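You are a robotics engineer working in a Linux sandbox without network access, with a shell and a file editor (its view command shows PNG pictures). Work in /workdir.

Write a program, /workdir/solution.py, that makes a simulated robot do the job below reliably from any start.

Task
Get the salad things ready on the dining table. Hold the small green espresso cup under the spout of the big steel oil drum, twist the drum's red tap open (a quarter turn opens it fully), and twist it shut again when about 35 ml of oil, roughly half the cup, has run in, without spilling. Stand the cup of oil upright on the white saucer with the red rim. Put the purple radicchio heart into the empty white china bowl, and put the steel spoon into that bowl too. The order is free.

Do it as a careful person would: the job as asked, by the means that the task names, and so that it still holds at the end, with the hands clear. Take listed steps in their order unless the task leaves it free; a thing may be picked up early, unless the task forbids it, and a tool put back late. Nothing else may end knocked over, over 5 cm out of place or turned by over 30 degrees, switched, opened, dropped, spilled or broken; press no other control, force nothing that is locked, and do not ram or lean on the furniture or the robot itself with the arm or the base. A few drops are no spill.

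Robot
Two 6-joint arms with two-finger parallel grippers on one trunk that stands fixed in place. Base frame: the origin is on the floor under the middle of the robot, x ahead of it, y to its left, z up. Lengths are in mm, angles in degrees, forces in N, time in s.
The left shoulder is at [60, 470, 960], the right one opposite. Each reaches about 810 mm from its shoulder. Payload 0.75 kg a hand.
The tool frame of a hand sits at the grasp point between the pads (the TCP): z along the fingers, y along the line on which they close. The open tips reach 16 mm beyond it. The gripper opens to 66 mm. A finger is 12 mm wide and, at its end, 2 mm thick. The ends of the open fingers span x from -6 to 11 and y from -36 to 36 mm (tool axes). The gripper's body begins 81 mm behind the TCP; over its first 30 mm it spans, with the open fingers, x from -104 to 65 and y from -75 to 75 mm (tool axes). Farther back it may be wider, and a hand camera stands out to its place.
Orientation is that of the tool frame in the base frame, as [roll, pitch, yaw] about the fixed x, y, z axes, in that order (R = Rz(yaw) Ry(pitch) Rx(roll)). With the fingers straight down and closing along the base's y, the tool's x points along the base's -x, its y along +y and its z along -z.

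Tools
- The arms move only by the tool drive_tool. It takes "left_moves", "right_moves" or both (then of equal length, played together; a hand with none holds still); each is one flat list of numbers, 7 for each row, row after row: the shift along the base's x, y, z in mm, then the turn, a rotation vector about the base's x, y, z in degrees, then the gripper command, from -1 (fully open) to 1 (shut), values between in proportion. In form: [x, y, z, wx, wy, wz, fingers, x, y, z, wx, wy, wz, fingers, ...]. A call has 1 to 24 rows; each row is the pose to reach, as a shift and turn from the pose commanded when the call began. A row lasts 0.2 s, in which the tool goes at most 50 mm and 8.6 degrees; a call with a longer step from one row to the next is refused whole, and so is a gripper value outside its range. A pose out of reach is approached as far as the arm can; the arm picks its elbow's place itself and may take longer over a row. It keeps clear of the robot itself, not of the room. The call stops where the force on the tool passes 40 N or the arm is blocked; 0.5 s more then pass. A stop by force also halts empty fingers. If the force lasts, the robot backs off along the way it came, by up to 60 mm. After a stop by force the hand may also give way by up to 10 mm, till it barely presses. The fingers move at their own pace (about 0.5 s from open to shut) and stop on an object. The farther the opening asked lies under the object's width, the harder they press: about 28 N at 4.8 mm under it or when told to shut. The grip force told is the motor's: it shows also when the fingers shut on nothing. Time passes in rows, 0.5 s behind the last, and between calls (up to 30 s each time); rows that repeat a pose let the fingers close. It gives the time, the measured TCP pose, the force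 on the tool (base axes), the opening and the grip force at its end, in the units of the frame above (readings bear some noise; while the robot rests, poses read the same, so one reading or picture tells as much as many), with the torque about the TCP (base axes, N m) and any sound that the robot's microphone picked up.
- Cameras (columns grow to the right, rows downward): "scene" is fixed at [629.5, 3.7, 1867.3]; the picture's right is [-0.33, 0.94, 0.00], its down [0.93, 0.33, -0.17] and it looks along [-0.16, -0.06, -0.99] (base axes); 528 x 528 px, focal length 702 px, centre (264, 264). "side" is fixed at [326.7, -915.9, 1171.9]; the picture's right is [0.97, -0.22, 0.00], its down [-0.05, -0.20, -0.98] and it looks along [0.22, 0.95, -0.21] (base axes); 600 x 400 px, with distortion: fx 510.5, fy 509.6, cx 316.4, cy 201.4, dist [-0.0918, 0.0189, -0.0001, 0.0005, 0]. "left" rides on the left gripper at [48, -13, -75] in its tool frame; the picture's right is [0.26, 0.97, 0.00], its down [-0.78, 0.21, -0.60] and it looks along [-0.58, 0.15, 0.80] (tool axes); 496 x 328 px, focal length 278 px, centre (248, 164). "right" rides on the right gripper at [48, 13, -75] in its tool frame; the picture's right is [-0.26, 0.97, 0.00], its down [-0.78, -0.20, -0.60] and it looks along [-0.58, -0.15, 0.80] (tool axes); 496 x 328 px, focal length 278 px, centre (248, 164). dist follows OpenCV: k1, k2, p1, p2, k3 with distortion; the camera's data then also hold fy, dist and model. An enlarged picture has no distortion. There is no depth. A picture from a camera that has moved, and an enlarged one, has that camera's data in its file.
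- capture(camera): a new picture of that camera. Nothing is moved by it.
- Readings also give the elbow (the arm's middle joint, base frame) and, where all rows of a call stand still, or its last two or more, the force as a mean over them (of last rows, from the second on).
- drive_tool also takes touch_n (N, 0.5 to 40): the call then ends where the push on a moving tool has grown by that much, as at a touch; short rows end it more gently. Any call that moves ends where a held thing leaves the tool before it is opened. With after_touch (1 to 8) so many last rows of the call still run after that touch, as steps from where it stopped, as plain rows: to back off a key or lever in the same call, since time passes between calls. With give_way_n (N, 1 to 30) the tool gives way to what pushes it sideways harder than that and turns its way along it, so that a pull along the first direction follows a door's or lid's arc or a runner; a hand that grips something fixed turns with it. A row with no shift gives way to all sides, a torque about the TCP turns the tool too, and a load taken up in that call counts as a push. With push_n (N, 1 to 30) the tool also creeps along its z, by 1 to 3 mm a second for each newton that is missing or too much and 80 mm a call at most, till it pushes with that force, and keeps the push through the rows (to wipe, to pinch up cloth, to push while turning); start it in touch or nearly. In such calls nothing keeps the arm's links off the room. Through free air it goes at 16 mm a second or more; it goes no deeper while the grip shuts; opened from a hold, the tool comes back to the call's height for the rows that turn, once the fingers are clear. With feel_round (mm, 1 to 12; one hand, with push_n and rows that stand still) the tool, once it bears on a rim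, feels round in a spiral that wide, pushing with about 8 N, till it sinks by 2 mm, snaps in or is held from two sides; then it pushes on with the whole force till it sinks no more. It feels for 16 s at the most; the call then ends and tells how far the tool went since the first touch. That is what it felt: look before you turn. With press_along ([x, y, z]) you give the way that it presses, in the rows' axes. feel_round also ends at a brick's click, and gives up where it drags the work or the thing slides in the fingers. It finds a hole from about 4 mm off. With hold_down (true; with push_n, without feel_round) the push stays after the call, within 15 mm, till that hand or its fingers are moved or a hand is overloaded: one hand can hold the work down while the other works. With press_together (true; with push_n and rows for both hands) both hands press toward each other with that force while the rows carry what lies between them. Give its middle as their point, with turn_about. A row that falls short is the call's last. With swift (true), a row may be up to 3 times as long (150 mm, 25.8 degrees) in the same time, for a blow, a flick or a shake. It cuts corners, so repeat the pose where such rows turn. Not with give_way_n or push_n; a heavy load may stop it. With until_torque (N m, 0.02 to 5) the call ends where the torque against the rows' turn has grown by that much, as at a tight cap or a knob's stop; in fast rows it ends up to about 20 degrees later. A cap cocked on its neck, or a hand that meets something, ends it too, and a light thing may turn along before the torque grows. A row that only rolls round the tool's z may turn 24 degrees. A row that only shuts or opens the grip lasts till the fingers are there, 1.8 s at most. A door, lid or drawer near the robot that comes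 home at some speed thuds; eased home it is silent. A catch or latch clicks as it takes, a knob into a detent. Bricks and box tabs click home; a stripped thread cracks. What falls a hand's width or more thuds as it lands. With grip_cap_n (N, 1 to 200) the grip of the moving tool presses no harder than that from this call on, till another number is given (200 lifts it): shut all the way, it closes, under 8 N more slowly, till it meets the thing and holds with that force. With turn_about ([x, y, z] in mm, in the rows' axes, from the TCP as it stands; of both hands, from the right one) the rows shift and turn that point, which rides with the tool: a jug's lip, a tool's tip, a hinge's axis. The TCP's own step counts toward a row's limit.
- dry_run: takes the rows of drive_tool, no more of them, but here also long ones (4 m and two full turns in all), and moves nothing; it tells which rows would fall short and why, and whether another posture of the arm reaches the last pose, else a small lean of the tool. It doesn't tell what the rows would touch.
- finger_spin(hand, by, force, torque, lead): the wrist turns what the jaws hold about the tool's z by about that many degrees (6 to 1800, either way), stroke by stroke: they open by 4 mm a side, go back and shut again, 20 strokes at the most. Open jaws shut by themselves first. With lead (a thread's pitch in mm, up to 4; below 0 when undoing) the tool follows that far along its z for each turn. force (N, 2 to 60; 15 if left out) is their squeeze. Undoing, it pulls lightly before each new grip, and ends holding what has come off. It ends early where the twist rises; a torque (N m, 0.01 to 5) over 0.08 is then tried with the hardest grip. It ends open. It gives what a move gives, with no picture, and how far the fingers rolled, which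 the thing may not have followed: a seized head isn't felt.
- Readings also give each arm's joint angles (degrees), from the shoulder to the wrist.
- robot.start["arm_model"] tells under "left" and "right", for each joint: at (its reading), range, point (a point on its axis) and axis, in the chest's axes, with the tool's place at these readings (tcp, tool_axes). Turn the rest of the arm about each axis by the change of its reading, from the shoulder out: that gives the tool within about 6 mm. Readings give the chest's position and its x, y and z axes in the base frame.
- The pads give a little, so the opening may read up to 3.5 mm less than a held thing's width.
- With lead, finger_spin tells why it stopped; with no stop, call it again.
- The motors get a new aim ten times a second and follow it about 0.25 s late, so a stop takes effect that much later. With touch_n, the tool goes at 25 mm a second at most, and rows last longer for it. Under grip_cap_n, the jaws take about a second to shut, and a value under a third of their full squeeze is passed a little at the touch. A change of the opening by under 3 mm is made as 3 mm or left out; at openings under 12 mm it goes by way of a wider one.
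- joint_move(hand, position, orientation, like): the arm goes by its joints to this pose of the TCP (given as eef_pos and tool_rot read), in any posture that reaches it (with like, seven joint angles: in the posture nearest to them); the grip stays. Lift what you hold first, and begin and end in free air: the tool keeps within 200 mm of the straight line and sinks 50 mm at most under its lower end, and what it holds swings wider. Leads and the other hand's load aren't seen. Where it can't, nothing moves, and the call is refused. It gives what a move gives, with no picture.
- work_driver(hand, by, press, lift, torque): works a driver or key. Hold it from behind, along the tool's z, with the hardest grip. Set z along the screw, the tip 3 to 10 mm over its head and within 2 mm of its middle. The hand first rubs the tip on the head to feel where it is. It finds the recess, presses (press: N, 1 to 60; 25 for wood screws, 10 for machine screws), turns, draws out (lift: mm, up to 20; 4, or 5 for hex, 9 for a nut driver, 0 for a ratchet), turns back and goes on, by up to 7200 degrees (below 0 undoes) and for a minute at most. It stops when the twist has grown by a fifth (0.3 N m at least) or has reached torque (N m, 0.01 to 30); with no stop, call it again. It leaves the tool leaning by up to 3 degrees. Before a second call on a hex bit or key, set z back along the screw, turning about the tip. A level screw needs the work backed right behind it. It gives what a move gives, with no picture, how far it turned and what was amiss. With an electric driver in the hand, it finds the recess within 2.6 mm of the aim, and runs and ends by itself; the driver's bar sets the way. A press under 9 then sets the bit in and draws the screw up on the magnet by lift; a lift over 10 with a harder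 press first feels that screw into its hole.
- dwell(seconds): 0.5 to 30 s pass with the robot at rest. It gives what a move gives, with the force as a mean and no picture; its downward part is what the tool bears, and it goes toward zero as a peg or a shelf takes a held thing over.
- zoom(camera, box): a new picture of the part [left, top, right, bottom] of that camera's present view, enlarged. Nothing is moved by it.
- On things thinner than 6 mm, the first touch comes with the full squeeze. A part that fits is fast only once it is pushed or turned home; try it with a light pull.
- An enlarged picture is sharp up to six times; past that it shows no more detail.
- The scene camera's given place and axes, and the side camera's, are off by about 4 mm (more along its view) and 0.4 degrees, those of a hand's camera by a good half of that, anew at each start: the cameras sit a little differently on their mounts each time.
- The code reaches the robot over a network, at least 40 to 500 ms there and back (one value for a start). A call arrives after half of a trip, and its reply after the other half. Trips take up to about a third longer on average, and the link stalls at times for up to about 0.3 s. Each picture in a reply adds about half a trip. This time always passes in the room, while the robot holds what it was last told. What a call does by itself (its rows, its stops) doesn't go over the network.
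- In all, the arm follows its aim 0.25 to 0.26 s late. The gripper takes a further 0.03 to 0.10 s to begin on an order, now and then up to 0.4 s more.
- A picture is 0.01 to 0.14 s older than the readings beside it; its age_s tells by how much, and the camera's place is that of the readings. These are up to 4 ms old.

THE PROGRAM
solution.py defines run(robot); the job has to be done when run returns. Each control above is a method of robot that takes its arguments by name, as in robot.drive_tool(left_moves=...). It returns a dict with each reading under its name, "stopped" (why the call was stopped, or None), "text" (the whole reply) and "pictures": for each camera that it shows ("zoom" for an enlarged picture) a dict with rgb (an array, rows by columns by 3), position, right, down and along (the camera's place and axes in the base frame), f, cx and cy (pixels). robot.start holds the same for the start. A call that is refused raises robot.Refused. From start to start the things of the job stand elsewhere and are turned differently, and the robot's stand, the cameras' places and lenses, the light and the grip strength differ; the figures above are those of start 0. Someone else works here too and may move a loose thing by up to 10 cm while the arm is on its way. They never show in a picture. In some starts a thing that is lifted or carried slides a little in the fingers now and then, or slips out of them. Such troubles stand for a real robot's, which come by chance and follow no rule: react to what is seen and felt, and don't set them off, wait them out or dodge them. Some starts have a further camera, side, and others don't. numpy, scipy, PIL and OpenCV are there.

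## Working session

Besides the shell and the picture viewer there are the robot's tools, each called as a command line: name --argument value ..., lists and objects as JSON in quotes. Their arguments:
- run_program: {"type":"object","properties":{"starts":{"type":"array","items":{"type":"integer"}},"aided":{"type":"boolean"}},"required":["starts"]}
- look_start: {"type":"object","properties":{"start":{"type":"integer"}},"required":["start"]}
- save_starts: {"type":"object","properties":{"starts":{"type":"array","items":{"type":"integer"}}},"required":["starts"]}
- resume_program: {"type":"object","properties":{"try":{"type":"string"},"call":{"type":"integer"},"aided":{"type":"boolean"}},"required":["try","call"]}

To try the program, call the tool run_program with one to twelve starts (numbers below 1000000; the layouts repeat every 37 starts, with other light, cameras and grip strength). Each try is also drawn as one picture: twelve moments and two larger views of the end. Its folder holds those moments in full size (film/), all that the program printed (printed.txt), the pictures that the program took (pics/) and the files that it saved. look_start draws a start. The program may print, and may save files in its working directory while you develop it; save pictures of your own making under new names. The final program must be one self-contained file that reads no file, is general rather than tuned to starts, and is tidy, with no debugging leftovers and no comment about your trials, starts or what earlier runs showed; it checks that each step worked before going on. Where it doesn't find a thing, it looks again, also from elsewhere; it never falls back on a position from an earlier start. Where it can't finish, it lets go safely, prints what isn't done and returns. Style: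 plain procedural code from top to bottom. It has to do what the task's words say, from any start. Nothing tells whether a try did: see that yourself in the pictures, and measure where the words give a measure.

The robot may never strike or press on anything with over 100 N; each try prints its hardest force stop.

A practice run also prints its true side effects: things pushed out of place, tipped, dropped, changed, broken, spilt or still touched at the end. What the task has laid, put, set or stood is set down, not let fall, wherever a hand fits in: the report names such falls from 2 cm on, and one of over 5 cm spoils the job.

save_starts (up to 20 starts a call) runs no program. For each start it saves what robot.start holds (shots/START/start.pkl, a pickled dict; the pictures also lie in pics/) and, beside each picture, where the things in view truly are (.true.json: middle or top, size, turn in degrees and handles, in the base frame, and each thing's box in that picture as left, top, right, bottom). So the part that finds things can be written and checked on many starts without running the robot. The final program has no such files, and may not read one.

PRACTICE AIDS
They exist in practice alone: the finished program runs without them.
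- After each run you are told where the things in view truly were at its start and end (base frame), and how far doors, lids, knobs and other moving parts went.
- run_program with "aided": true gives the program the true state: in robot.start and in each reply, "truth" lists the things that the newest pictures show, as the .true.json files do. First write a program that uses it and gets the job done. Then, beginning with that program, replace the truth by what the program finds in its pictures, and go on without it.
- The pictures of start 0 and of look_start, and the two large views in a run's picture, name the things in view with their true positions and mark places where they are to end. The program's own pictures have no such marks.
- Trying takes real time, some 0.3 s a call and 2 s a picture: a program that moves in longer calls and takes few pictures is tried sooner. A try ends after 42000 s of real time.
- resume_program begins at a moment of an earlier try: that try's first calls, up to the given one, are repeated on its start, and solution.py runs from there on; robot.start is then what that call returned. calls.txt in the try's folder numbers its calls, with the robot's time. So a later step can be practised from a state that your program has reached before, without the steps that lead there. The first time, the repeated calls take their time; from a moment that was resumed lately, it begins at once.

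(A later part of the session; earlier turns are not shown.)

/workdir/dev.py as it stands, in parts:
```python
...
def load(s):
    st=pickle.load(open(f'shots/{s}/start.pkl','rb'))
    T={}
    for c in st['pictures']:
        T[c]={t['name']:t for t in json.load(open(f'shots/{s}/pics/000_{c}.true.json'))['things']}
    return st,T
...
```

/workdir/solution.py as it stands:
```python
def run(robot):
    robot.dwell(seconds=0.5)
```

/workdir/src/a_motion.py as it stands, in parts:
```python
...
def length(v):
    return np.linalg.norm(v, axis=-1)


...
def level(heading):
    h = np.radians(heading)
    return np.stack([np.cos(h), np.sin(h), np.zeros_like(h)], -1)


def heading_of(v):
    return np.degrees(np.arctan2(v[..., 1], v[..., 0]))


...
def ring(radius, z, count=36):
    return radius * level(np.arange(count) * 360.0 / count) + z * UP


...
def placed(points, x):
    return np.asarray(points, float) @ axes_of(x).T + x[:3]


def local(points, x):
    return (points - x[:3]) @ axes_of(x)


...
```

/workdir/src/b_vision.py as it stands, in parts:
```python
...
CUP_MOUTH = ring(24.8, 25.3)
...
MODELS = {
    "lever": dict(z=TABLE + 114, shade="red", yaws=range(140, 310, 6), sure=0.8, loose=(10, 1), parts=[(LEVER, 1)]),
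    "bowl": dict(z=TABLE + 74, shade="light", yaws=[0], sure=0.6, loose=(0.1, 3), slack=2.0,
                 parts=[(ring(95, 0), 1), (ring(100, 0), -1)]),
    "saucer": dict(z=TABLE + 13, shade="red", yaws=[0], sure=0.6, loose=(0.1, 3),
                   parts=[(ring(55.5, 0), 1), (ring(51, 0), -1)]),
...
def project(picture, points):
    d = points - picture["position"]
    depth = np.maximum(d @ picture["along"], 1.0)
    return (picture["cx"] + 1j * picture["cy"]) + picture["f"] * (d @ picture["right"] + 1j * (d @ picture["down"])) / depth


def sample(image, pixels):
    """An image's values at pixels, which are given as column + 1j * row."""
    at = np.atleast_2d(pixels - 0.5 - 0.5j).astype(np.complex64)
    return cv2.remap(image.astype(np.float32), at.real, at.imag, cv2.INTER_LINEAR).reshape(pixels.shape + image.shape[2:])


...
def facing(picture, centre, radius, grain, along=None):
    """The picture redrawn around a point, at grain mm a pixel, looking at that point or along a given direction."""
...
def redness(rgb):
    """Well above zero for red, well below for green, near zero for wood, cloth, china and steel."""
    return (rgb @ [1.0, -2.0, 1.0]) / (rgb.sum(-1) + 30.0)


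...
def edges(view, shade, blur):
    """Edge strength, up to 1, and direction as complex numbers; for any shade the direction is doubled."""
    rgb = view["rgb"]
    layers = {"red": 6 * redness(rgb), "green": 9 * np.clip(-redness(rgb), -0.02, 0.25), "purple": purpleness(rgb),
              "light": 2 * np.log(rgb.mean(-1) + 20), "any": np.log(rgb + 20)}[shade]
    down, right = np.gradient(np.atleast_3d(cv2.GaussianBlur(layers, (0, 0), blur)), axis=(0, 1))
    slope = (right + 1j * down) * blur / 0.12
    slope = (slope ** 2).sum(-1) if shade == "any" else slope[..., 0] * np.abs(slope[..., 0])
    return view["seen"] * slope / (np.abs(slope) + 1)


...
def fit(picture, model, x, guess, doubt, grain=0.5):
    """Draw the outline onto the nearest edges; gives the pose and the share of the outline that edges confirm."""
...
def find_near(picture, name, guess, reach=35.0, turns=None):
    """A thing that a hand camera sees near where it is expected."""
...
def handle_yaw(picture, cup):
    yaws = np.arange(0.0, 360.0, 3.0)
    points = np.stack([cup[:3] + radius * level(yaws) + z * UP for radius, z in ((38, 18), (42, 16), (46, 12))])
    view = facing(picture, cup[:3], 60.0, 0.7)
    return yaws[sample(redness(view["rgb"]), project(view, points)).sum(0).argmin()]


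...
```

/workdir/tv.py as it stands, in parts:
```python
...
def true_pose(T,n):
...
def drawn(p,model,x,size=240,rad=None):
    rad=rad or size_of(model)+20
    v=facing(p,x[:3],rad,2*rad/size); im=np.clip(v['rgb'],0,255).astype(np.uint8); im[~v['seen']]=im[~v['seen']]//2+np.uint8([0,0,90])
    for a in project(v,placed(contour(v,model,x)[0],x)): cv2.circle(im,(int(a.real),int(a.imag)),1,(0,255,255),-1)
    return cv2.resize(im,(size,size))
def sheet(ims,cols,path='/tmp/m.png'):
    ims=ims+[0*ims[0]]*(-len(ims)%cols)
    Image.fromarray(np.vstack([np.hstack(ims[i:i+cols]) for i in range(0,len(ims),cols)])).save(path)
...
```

View /tmp/m.png

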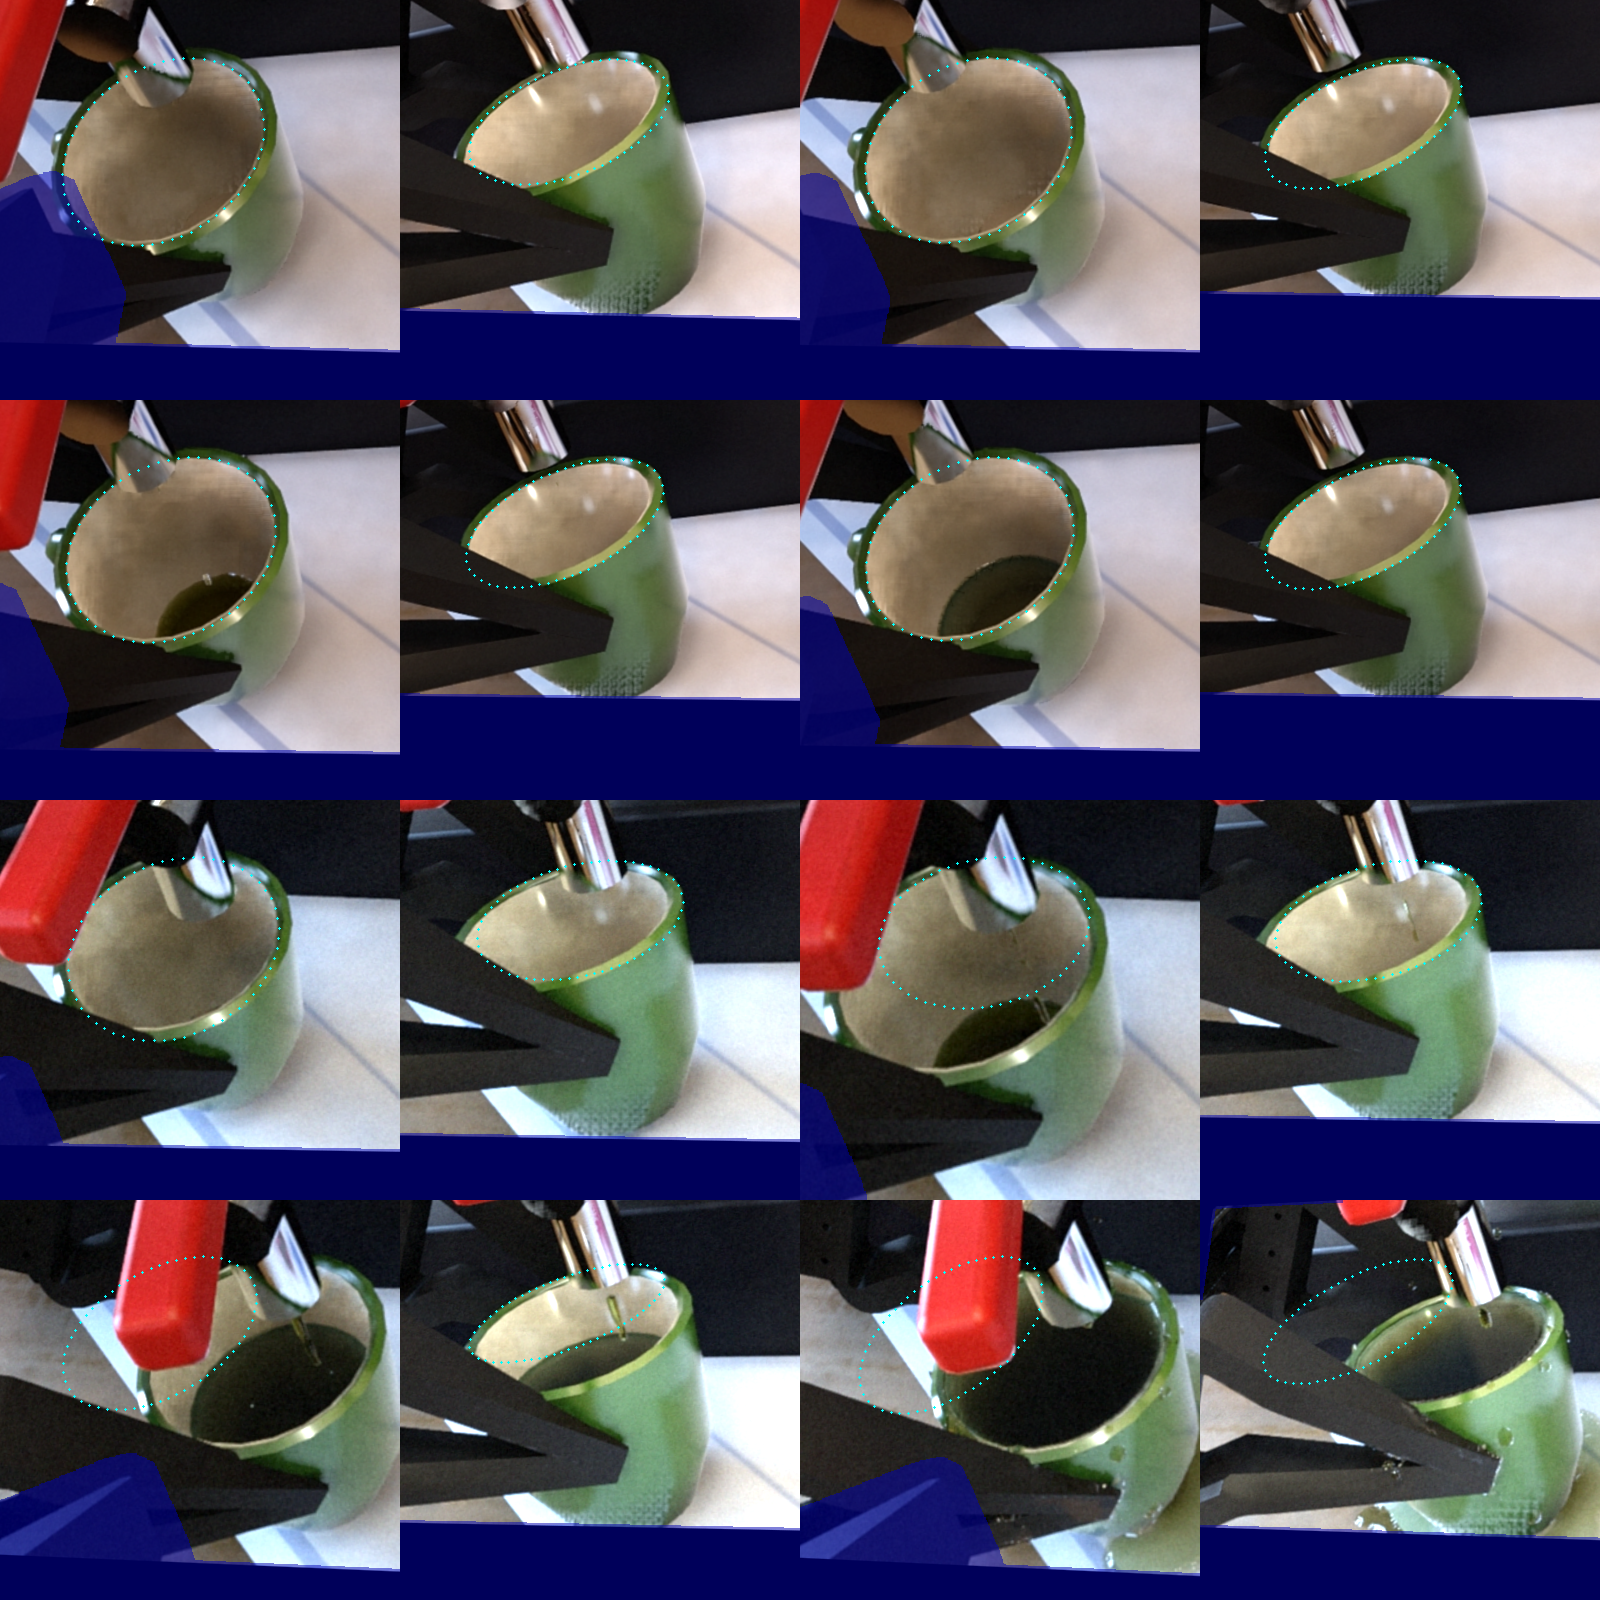

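```bash
cd /workdir && cat > /tmp/v.py <<'E'
exec(open('tv.py').read().split("def one")[0])
import pickle
ims=[]
for f in ['020_start1/k039_e0_z0','020_start1/k091_e3_z0','020_start7/k038_e0_z0','020_start7/k072_e2_z0']:
    p,T,th,A=pickle.load(open('runs/'+f+'.pkl','rb')); cup=true_pose(T,'cup')
    v=facing(p,cup[:3]+[0,0,25],50,0.25); rgb=v['rgb']
    g=lambda a:np.dstack([np.clip(a,0,255).astype(np.uint8)]*3)
    B=lambda a,s:cv2.GaussianBlur(a,(0,0),s)
    ims+=[np.clip(rgb*1.5,0,255).astype(np.uint8),g(64+700*B(np.clip(-redness(rgb),-.02,.25),1.4)),g(64+700*B(rgb@[-1,2,-1.],1.4)/(B(rgb.sum(-1),10)+30)),g(128+1400*B(rgb@[-1,1,0.],1.4)/(B(rgb.sum(-1),10)+30))]
sheet(ims,4)
E
python /tmp/v.py
```

```text
(no output)
```

View /tmp/m.png

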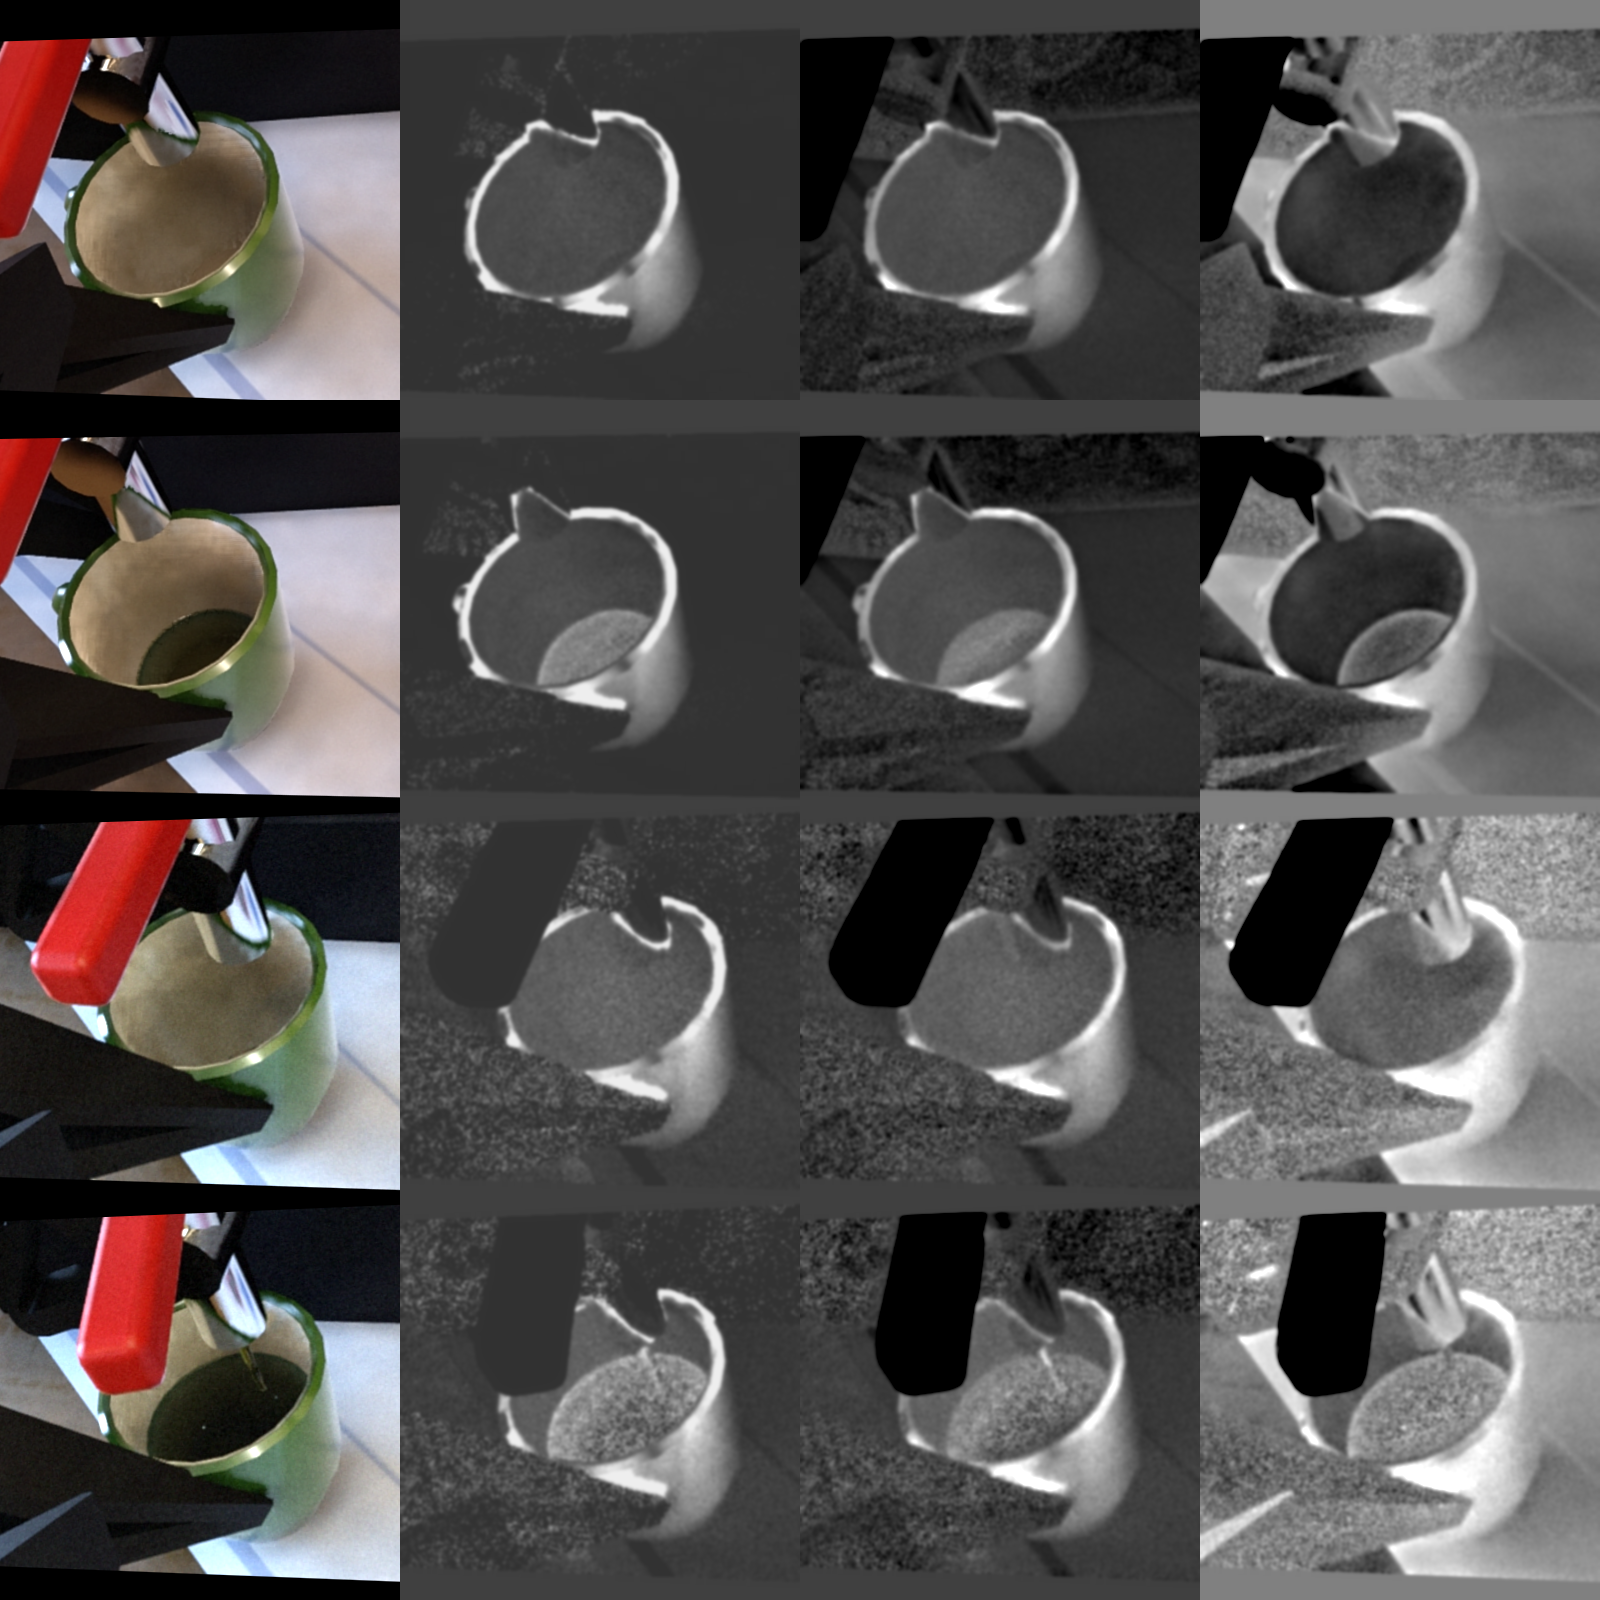

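```bash
cd /workdir && cp src/b_vision.py old/b_vision_v1.py && python - <<'E'
def sub(f,a,b):
    s=open(f).read(); assert s.count(a)==1,(f,a); open(f,'w').write(s.replace(a,b))
f='src/b_vision.py'
sub(f,'''    return (rgb @ [1.0, -2.0, 1.0]) / (rgb.sum(-1) + 30.0)
''','''    return (rgb @ [1.0, -2.0, 1.0]) / (cv2.GaussianBlur(rgb.sum(-1), (0, 0), 6.0) + 30.0)
''')
sub(f,'''"green": 9 * np.clip(-redness(rgb), -0.02, 0.25)''','''"green": 9 * np.maximum(-redness(rgb), -0.02)''')
sub(f,'''sample(redness(view["rgb"]), project(view, points))''','''sample(redness(view["rgb"]), project(view, points))''')
E
cat > to.py <<'E'
exec(open('tv.py').read().split("def one")[0])
import pickle
MODELS['mouth']=dict(shade='green',loose=(0.1,6),slack=0.7,parts=[(CUP_MOUTH,-1),(ring(27.6,24.8),1)])
def oil_in(picture, cup):
    heights = np.arange(-20.0, 22.0, 0.25)
    radii = np.interp(heights, *CUP_INSIDE.T)
    eye=local(picture["position"], cup)
    wall=radii[:, None, None] * level(heading_of(-eye) + np.arange(-70, 71, 2)) + heights[:, None, None] * UP
    through=wall+(eye-wall)*((25.3-wall[...,2])/(eye[2]-wall[...,2]))[...,None]
    rgb = sample(cv2.GaussianBlur(picture["rgb"].astype(np.float32), (0, 0), 1.0), project(picture, placed(wall,cup)))
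    blue = np.log(rgb[..., 2] + 10)
    plain = length(through[...,:2])<23
    steps = np.clip(blue[6:] - blue[:-6], -0.4, 0.4) * (plain[6:] & plain[:-6])
    score = steps.sum(1)/np.maximum((plain[6:] & plain[:-6]).sum(1),25)
    top = score.argmax() + 3
    return float(np.pi * np.sum(radii[:top] ** 2) * 0.25 / 1000 + 1.3),score.max(),heights[top]
ims=[]
for run in sys.argv[1:]:
    for f in sorted(glob.glob(run+'/k*_z[01].pkl')):
        p,T,th,A=pickle.load(open(f,'rb'))
        cup=true_pose(T,'cup')
        x,q=find_near(p,'mouth',cup,25.)
        x,q=fit(p,MODELS['mouth'],x,np.r_[x[:4],0,0],[10,10,10,.1,8,8],0.3)
        d=local(p['position'],x)-25*UP
        print(f[5:],'err',placed([0,0,25],x)-cup[:3]-25*UP,'tilt',x[4:],f'q{q:.2f} elev {np.degrees(np.arctan2(d[2],length(d[:2]))):.1f} dist {length(d):.0f} oil',np.round(oil_in(p,x),2).tolist())
        ims.append(drawn(dict(p,rgb=p['rgb']*1.5),MODELS['mouth'],x,400,50))
sheet(ims[:16],4)
E
python to.py runs/020_start1 runs/020_start7
```

```text
020_start1/k039_e0_z0.pkl err [-6.9 -1.3  7.8] tilt [ 1.2 -1.8] q0.85 elev 50.6 dist 195 oil [49.01, 0.07, 11.75]
020_start1/k042_e0_z1.pkl err [-6.2 -3.9 20.1] tilt [ 0.9 -2.7] q0.77 elev 27.5 dist 235 oil [46.73, 0.1, 10.5]
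020_start1/k057_e1_z0.pkl err [-8.1 -0.8  8.3] tilt [ 0.2 -0.7] q0.88 elev 50.3 dist 200 oil [47.64, 0.06, 11.0]
020_start1/k060_e1_z1.pkl err [-6.7 -2.9 21.2] tilt [ 0.7 -2.3] q0.74 elev 28.4 dist 239 oil [47.18, 0.08, 10.75]
020_start1/k074_e2_z0.pkl err [-7.2  0.1  8.7] tilt [ 0.3 -0.8] q0.88 elev 50.9 dist 192 oil [2.83, 0.4, -18.0]
020_start1/k077_e2_z1.pkl err [-5.8 -2.3 21.3] tilt [ 0.7 -2.4] q0.75 elev 28.6 dist 236 oil [46.27, 0.08, 10.25]
020_start1/k091_e3_z0.pkl err [-7.5 -0.2  9.1] tilt [ 0.1 -1.1] q0.84 elev 49.5 dist 193 oil [9.0, 0.4, -12.25]
020_start1/k094_e3_z1.pkl err [-5.8 -2.8 21.3] tilt [ 0.6 -2.4] q0.73 elev 28.4 dist 237 oil [47.18, 0.08, 10.75]
020_start7/k038_e0_z0.pkl err [ 2.9 -8.3 12.6] tilt [1.  0.3] q0.68 elev 46.6 dist 194 oil [49.01, 0.07, 11.75]
020_start7/k041_e0_z1.pkl err [  5.3 -16.2  13.7] tilt [0.8 2.2] q0.70 elev 26.8 dist 241 oil [64.9, 0.09, 20.25]
020_start7/k055_e1_z0.pkl err [ 4.  -7.9 13.3] tilt [1.1 0.7] q0.62 elev 46.8 dist 194 oil [6.54, 0.39, -14.25]
020_start7/k058_e1_z1.pkl err [  6.2 -16.1  14. ] tilt [0.8 2.3] q0.69 elev 27.4 dist 243 oil [46.27, 0.09, 10.25]
020_start7/k072_e2_z0.pkl err [ 4.2 -8.5 14.2] tilt [0.7 1.5] q0.62 elev 45.7 dist 200 oil [35.97, 0.32, 4.5]
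020_start7/k075_e2_z1.pkl err [  6.8 -14.9  14.1] tilt [0.9 3.1] q0.73 elev 27.3 dist 249 oil [43.55, 0.4, 8.75]
020_start7/k089_e3_z0.pkl err [ 6.5 -1.3  5.6] tilt [ 3.6 -0.1] q0.61 elev 48.4 dist 210 oil [38.17, 0.11, 5.75]
020_start7/k092_e3_z1.pkl err [  7.3 -14.1  13.3] tilt [1.5 3.3] q0.71 elev 27.5 dist 252 oil [66.33, 0.21, 21.0]
```

View /tmp/m.png

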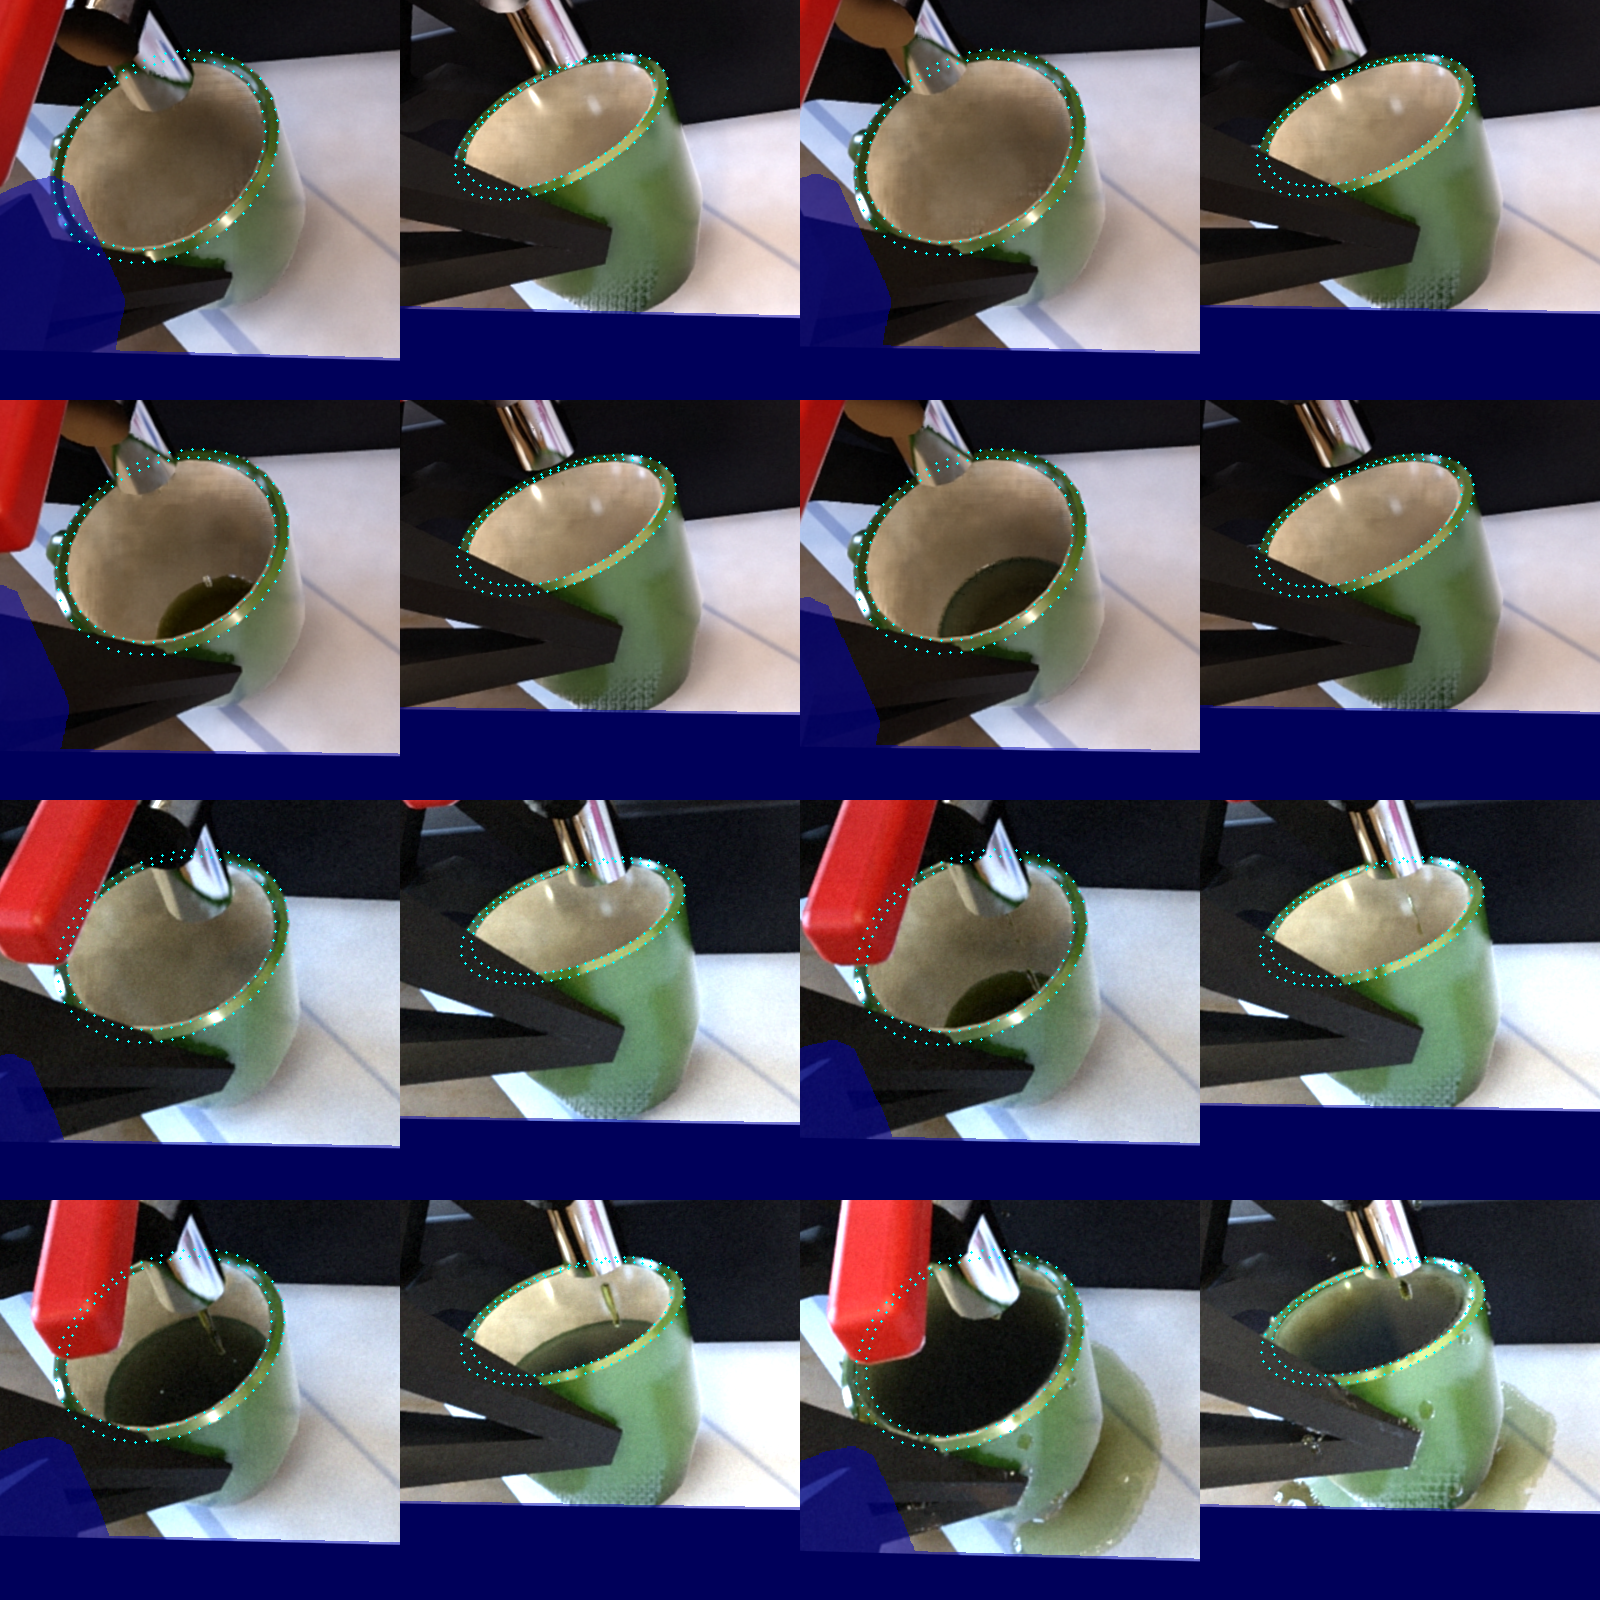

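```bash
cd /workdir; ls; cat mk.sh; wc -l src/*.py; cat src/a_motion.py
```

```text
core.py
dev.py
e8.py
g1.py
geo.py
kk.py
lay.py
m1.py
mk.sh
mont.py
o2.py
old
pics
runs
shots
solution.py
src
start0
summ.py
t3.py
t5.py
t6.py
t7.py
tc.py
tj.py
tn.py
to.py
tp.py
tp2.py
tr1.py
tr2.py
tv.py
vis.py
wrap.py
#!/bin/sh
# mk.sh [trial.py]  -> solution.py with the development wrapper
cat src/*.py wrap.py $1 > solution.py && python -c "import solution"
  252 src/a_motion.py
  242 src/b_vision.py
  109 src/c_plan.py
  218 src/d_handle.py
  229 src/e_oil.py
   18 src/f_run.py
 1068 total
"""Put the radicchio and the spoon into the bowl, fill the cup at the oil tap and stand it on the saucer.

Lengths are in mm and angles in degrees. A thing's pose is [x, y, z, yaw, tilt about x, tilt about y].
"""
import cv2
import numpy as np
from scipy.optimize import differential_evolution, least_squares
from scipy.signal import fftconvolve
from scipy.spatial.transform import Rotation

UP = np.array([0.0, 0.0, 1.0])
TABLE = 790.0
SHOULDER = {"left": np.array([60.0, 470.0, 960.0]), "right": np.array([60.0, -470.0, 960.0])}
MIRROR = {"left": -1.0, "right": 1.0}
UPPER_ARM, FOREARM, WRIST, ELBOW_KINK = 305.85, 300.0, 199.7, 11.23
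DEAD_BAND = np.array([0.11, 1.15, 0.0, 0.3, 0.2, 0.14, 0.2])
USUAL_SAG = np.array([0.0, 1.5, 0.0, 0.42, 0.0, 0.1, 0.0])
PARKED = np.array([10.0, -30.0, 0.0, 125.0, 0.0, 50.0, 0.0])
WIDE = 66.0

# Joint friction reads as a force, most of all in a quick move of a stretched arm: a stopped move is redone slower.
PACES = (1.0, 0.5, 0.25)

arms = {}
things = {}


class Unfinished(Exception):
    """A step that could not be done."""


# Geometry

def unit(v):
    v = np.asarray(v, float)
    return v / np.maximum(np.linalg.norm(v, axis=-1, keepdims=True), 1e-9)


def length(v):
    return np.linalg.norm(v, axis=-1)


def dot(a, b):
    return np.sum(a * b, axis=-1)


def turn(rotation_vector):
    return Rotation.from_rotvec(rotation_vector, degrees=True).as_matrix()


def turn_of(matrix):
    return Rotation.from_matrix(matrix).as_rotvec(degrees=True)


def euler(order, *angles):
    angles = np.stack(np.broadcast_arrays(*angles), -1).astype(float)
    matrices = Rotation.from_euler(order, angles.reshape(-1, len(order)), degrees=True).as_matrix()
    return matrices.reshape(angles.shape[:-1] + (3, 3))


def level(heading):
    h = np.radians(heading)
    return np.stack([np.cos(h), np.sin(h), np.zeros_like(h)], -1)


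def heading_of(v):
    return np.degrees(np.arctan2(v[..., 1], v[..., 0]))


def wrap(angle):
    return (angle + 180.0) % 360.0 - 180.0


def grid(*values):
    return np.stack(np.meshgrid(*values, indexing="ij"), -1).reshape(-1, len(values)).astype(float)


def ring(radius, z, count=36):
    return radius * level(np.arange(count) * 360.0 / count) + z * UP


def axes_of(x):
    return turn([x[4], x[5], 0]) @ turn([0, 0, x[3]])


def placed(points, x):
    return np.asarray(points, float) @ axes_of(x).T + x[:3]


def local(points, x):
    return (points - x[:3]) @ axes_of(x)


def upright(point, yaw=0.0):
    return np.r_[point, yaw, 0.0, 0.0]


def spread(points, origin, axes):
    return origin[..., None, :] + points @ np.swapaxes(axes, -1, -2)


def tool_axes(heading, dip, roll=0.0):
    """Tool frames whose fingers point along a heading and dip below level; at roll 0 the camera is underneath."""
    return euler("ZYZ", heading, 90.0 + np.asarray(dip), roll)


# Arms

def arm_pose(hand, q):
    q = np.moveaxis(q, -1, 0)
    side = MIRROR[hand]
    upper, fore = (euler("ZY", side * q[0], q[1] + bend) for bend in (ELBOW_KINK, q[3]))
    axes = fore @ euler("ZYZ", side * q[4], q[5], side * q[6])
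    return SHOULDER[hand] + UPPER_ARM * upper[..., 2] + FOREARM * fore[..., 2] + WRIST * axes[..., 2], axes


def arm_joints(hand, tcp, axes, like=None):
    """Joint angles for tool poses, the wrist near that of like; a pose too far away leaves the elbow straight."""
    side = MIRROR[hand]
    fingers = axes[..., 2]
    for _ in range(1 if like is None else 3):
        wrist = tcp - WRIST * fingers - SHOULDER[hand]
        span = np.clip(length(wrist), 100.0, UPPER_ARM + FOREARM - 0.01)
        rise = np.arccos((UPPER_ARM ** 2 + span ** 2 - FOREARM ** 2) / (2 * UPPER_ARM * span))
        bend = np.degrees(rise + np.arcsin(np.clip(UPPER_ARM * np.sin(rise) / FOREARM, -1, 1)))
        lean = np.degrees(np.arctan2(length(wrist[..., :2]), wrist[..., 2]) - rise)
        fore = euler("ZY", heading_of(wrist), lean + bend)
        inner = np.swapaxes(fore, -1, -2) @ axes
        before, steady = (0.0, 0.0) if like is None else (side * like[4], 0.003)
        off = (inner[..., 0, 2] + 1j * inner[..., 1, 2]) * np.exp(-1j * np.radians(before))
        twist = before + np.angle(off ** 2 + steady, deg=True) / 2
        inner = np.swapaxes(euler("ZY", twist, 0.0), -1, -2) @ inner
        pitch = np.degrees(np.arctan2(inner[..., 0, 2], inner[..., 2, 2]))
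        roll = np.degrees(np.arctan2(inner[..., 1, 0], inner[..., 1, 1]))
        fingers = (fore @ euler("ZY", twist, pitch))[..., 2]
    if like is None:
        flip = np.abs(twist) + np.abs(roll) > 180
        twist, pitch, roll = wrap(twist + 180 * flip), np.where(flip, -pitch, pitch), wrap(roll + 180 * flip)
    else:
        roll = side * like[6] + wrap(roll - side * like[6])
    return np.stack([side * heading_of(wrist), lean - ELBOW_KINK, 0 * lean, bend + ELBOW_KINK,
                     side * twist, pitch, side * roll], -1)


def joint_room(q):
    """Degrees left before the nearest joint limit; the elbow's is where the arm is nearly straight."""
    q = np.moveaxis(q, -1, 0)
    return np.min([69.5 - q[1], (q[3] - 18) / 2, (170 - np.abs(q[4])) / 3, (100 - np.abs(q[5])) / 3,
                   (170 - np.abs(q[6])) / 3], 0)


def take_readings(reply):
    for hand, arm in arms.items():
        arm["tcp"] = np.array(reply[hand + "_eef_pos"], float)
        arm["axes"] = Rotation.from_euler("xyz", reply[hand + "_tool_rot"], degrees=True).as_matrix()
        arm["joints"] = arm_joints(hand, arm["tcp"], arm["axes"], reply[hand + "_joint angles"])
        arm["gap"] = reply[hand + "_finger_gap"]


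def pose(hand):
    return arms[hand]["tcp"], arms[hand]["axes"]


def drive(robot, hand, aims, widths=None, **options):
    """Command joint angles and finger openings, one set a row, in as few calls as may be; false when stopped."""
    arm = arms[hand]
    widths = np.broadcast_to(arm["width"] if widths is None else widths, len(aims))
    steps = []
    for before, aim, width in zip([arm["aim"], *aims], aims, widths):
        (a, from_axes), (b, to_axes) = arm_pose(hand, before), arm_pose(hand, aim)
        parts = int(max(length(b - a) / 46, length(turn_of(to_axes @ from_axes.T)) / 7)) + 1
        steps += [(before + (aim - before) * (k + 1) / parts, width) for k in range(parts)]
    while steps:
        tcp, axes = arm_pose(hand, arm["aim"])
        rows = []
        while steps and len(rows) < 24 and (not rows or length(rows[-1][3:6]) < 70):
            arm["aim"], arm["width"] = steps.pop(0)
            row_tcp, row_axes = arm_pose(hand, arm["aim"])
            rows.append(np.r_[row_tcp - tcp, turn_of(row_axes @ axes.T), np.clip(1 - 2 * arm["width"] / WIDE, -1, 1)])
        reply = robot.drive_tool(**{hand + "_moves": np.ravel(rows).tolist()}, **options)
        take_readings(reply)
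        if reply["stopped"]:
            arm["aim"] = arm["joints"] - arm["sag"]
            return False
    if np.abs(arm["aim"] - arm["joints"]).max() > 45:
        arm["aim"] = arm_joints(hand, *arm_pose(hand, arm["aim"]), arm["joints"])
    return True


def follow(robot, hand, path, widths=None, free=True):
    """Go through joint angles, leading each joint by its friction and its sag; the sag is learnt in free air."""
    arm = arms[hand]
    first = last = arm["joints"]
    lead = np.clip(arm["aim"] + arm["sag"] - first, -DEAD_BAND, DEAD_BAND)
    aims = []
    for q in path:
        lead = np.clip(lead + 25 * (q - last), -DEAD_BAND, DEAD_BAND)
        aims.append(q + lead - arm["sag"])
        last = q
    if not drive(robot, hand, aims, widths):
        return False
    if free:
        behind = arm["aim"] - arm["joints"]
        sliding = (np.abs(lead) == DEAD_BAND) & ((arm["joints"] - first) * np.sign(lead) > 0.1)
        lead = np.where(sliding, lead, np.clip(behind + arm["sag"], -DEAD_BAND, DEAD_BAND))
        arm["sag"] = arm["sag"] + 0.6 * np.clip(lead - behind - arm["sag"], -1, 1) * [1, 1, 0, 1, 0, 1, 0]
    return True


def eased(count):
    t = np.arange(1, count + 2)[:, None].clip(max=count) / count
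    return t * t * (3 - 2 * t)


def joints_along(hand, poses):
    path = [arms[hand]["joints"]]
    for tcp, axes in poses:
        path.append(arm_joints(hand, tcp, axes, path[-1]))
    return np.array(path[1:])


def line(hand, tcp, axes, step, bulge=0.0):
    """Joint angles along a straight or bulging line to a tool pose, at most step mm apart."""
    start, start_axes = pose(hand)
    swing = turn_of(axes @ start_axes.T)
    shares = eased(int(1.5 * max(length(tcp - start) / step, length(swing) / min(6.0, step / 2.5))) + 2)
    return joints_along(hand, [(start + t * (tcp - start) + np.sin(np.pi * t) * bulge, turn(t * swing) @ start_axes)
                               for t in shares])


def move(robot, hand, tcp, axes=None, step=25.0, width=None, free=True):
    """Move in a straight line, the fingers keeping pace if a new opening is given; false when stopped."""
    arm = arms[hand]
    axes = arm["axes"] if axes is None else axes
    for pace in PACES:
        path = line(hand, tcp, axes, step * pace)
        widths = None if width is None else arm["width"] + eased(len(path) - 1)[:, 0] * (width - arm["width"])
        if follow(robot, hand, path, widths, free):
            return True
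    return False


def set_fingers(robot, hand, width, rows=4, **options):
    drive(robot, hand, [arms[hand]["aim"]] * rows, width, **options)
    return arms[hand]["gap"]


def swing_to(robot, hand, q):
    tcp, axes = arm_pose(hand, q)
    orientation = Rotation.from_matrix(axes).as_euler("xyz", degrees=True)
    take_readings(robot.joint_move(hand=hand, position=tcp.tolist(), orientation=orientation.tolist(), like=q.tolist()))
    arms[hand].update(aim=q, sag=USUAL_SAG)
```

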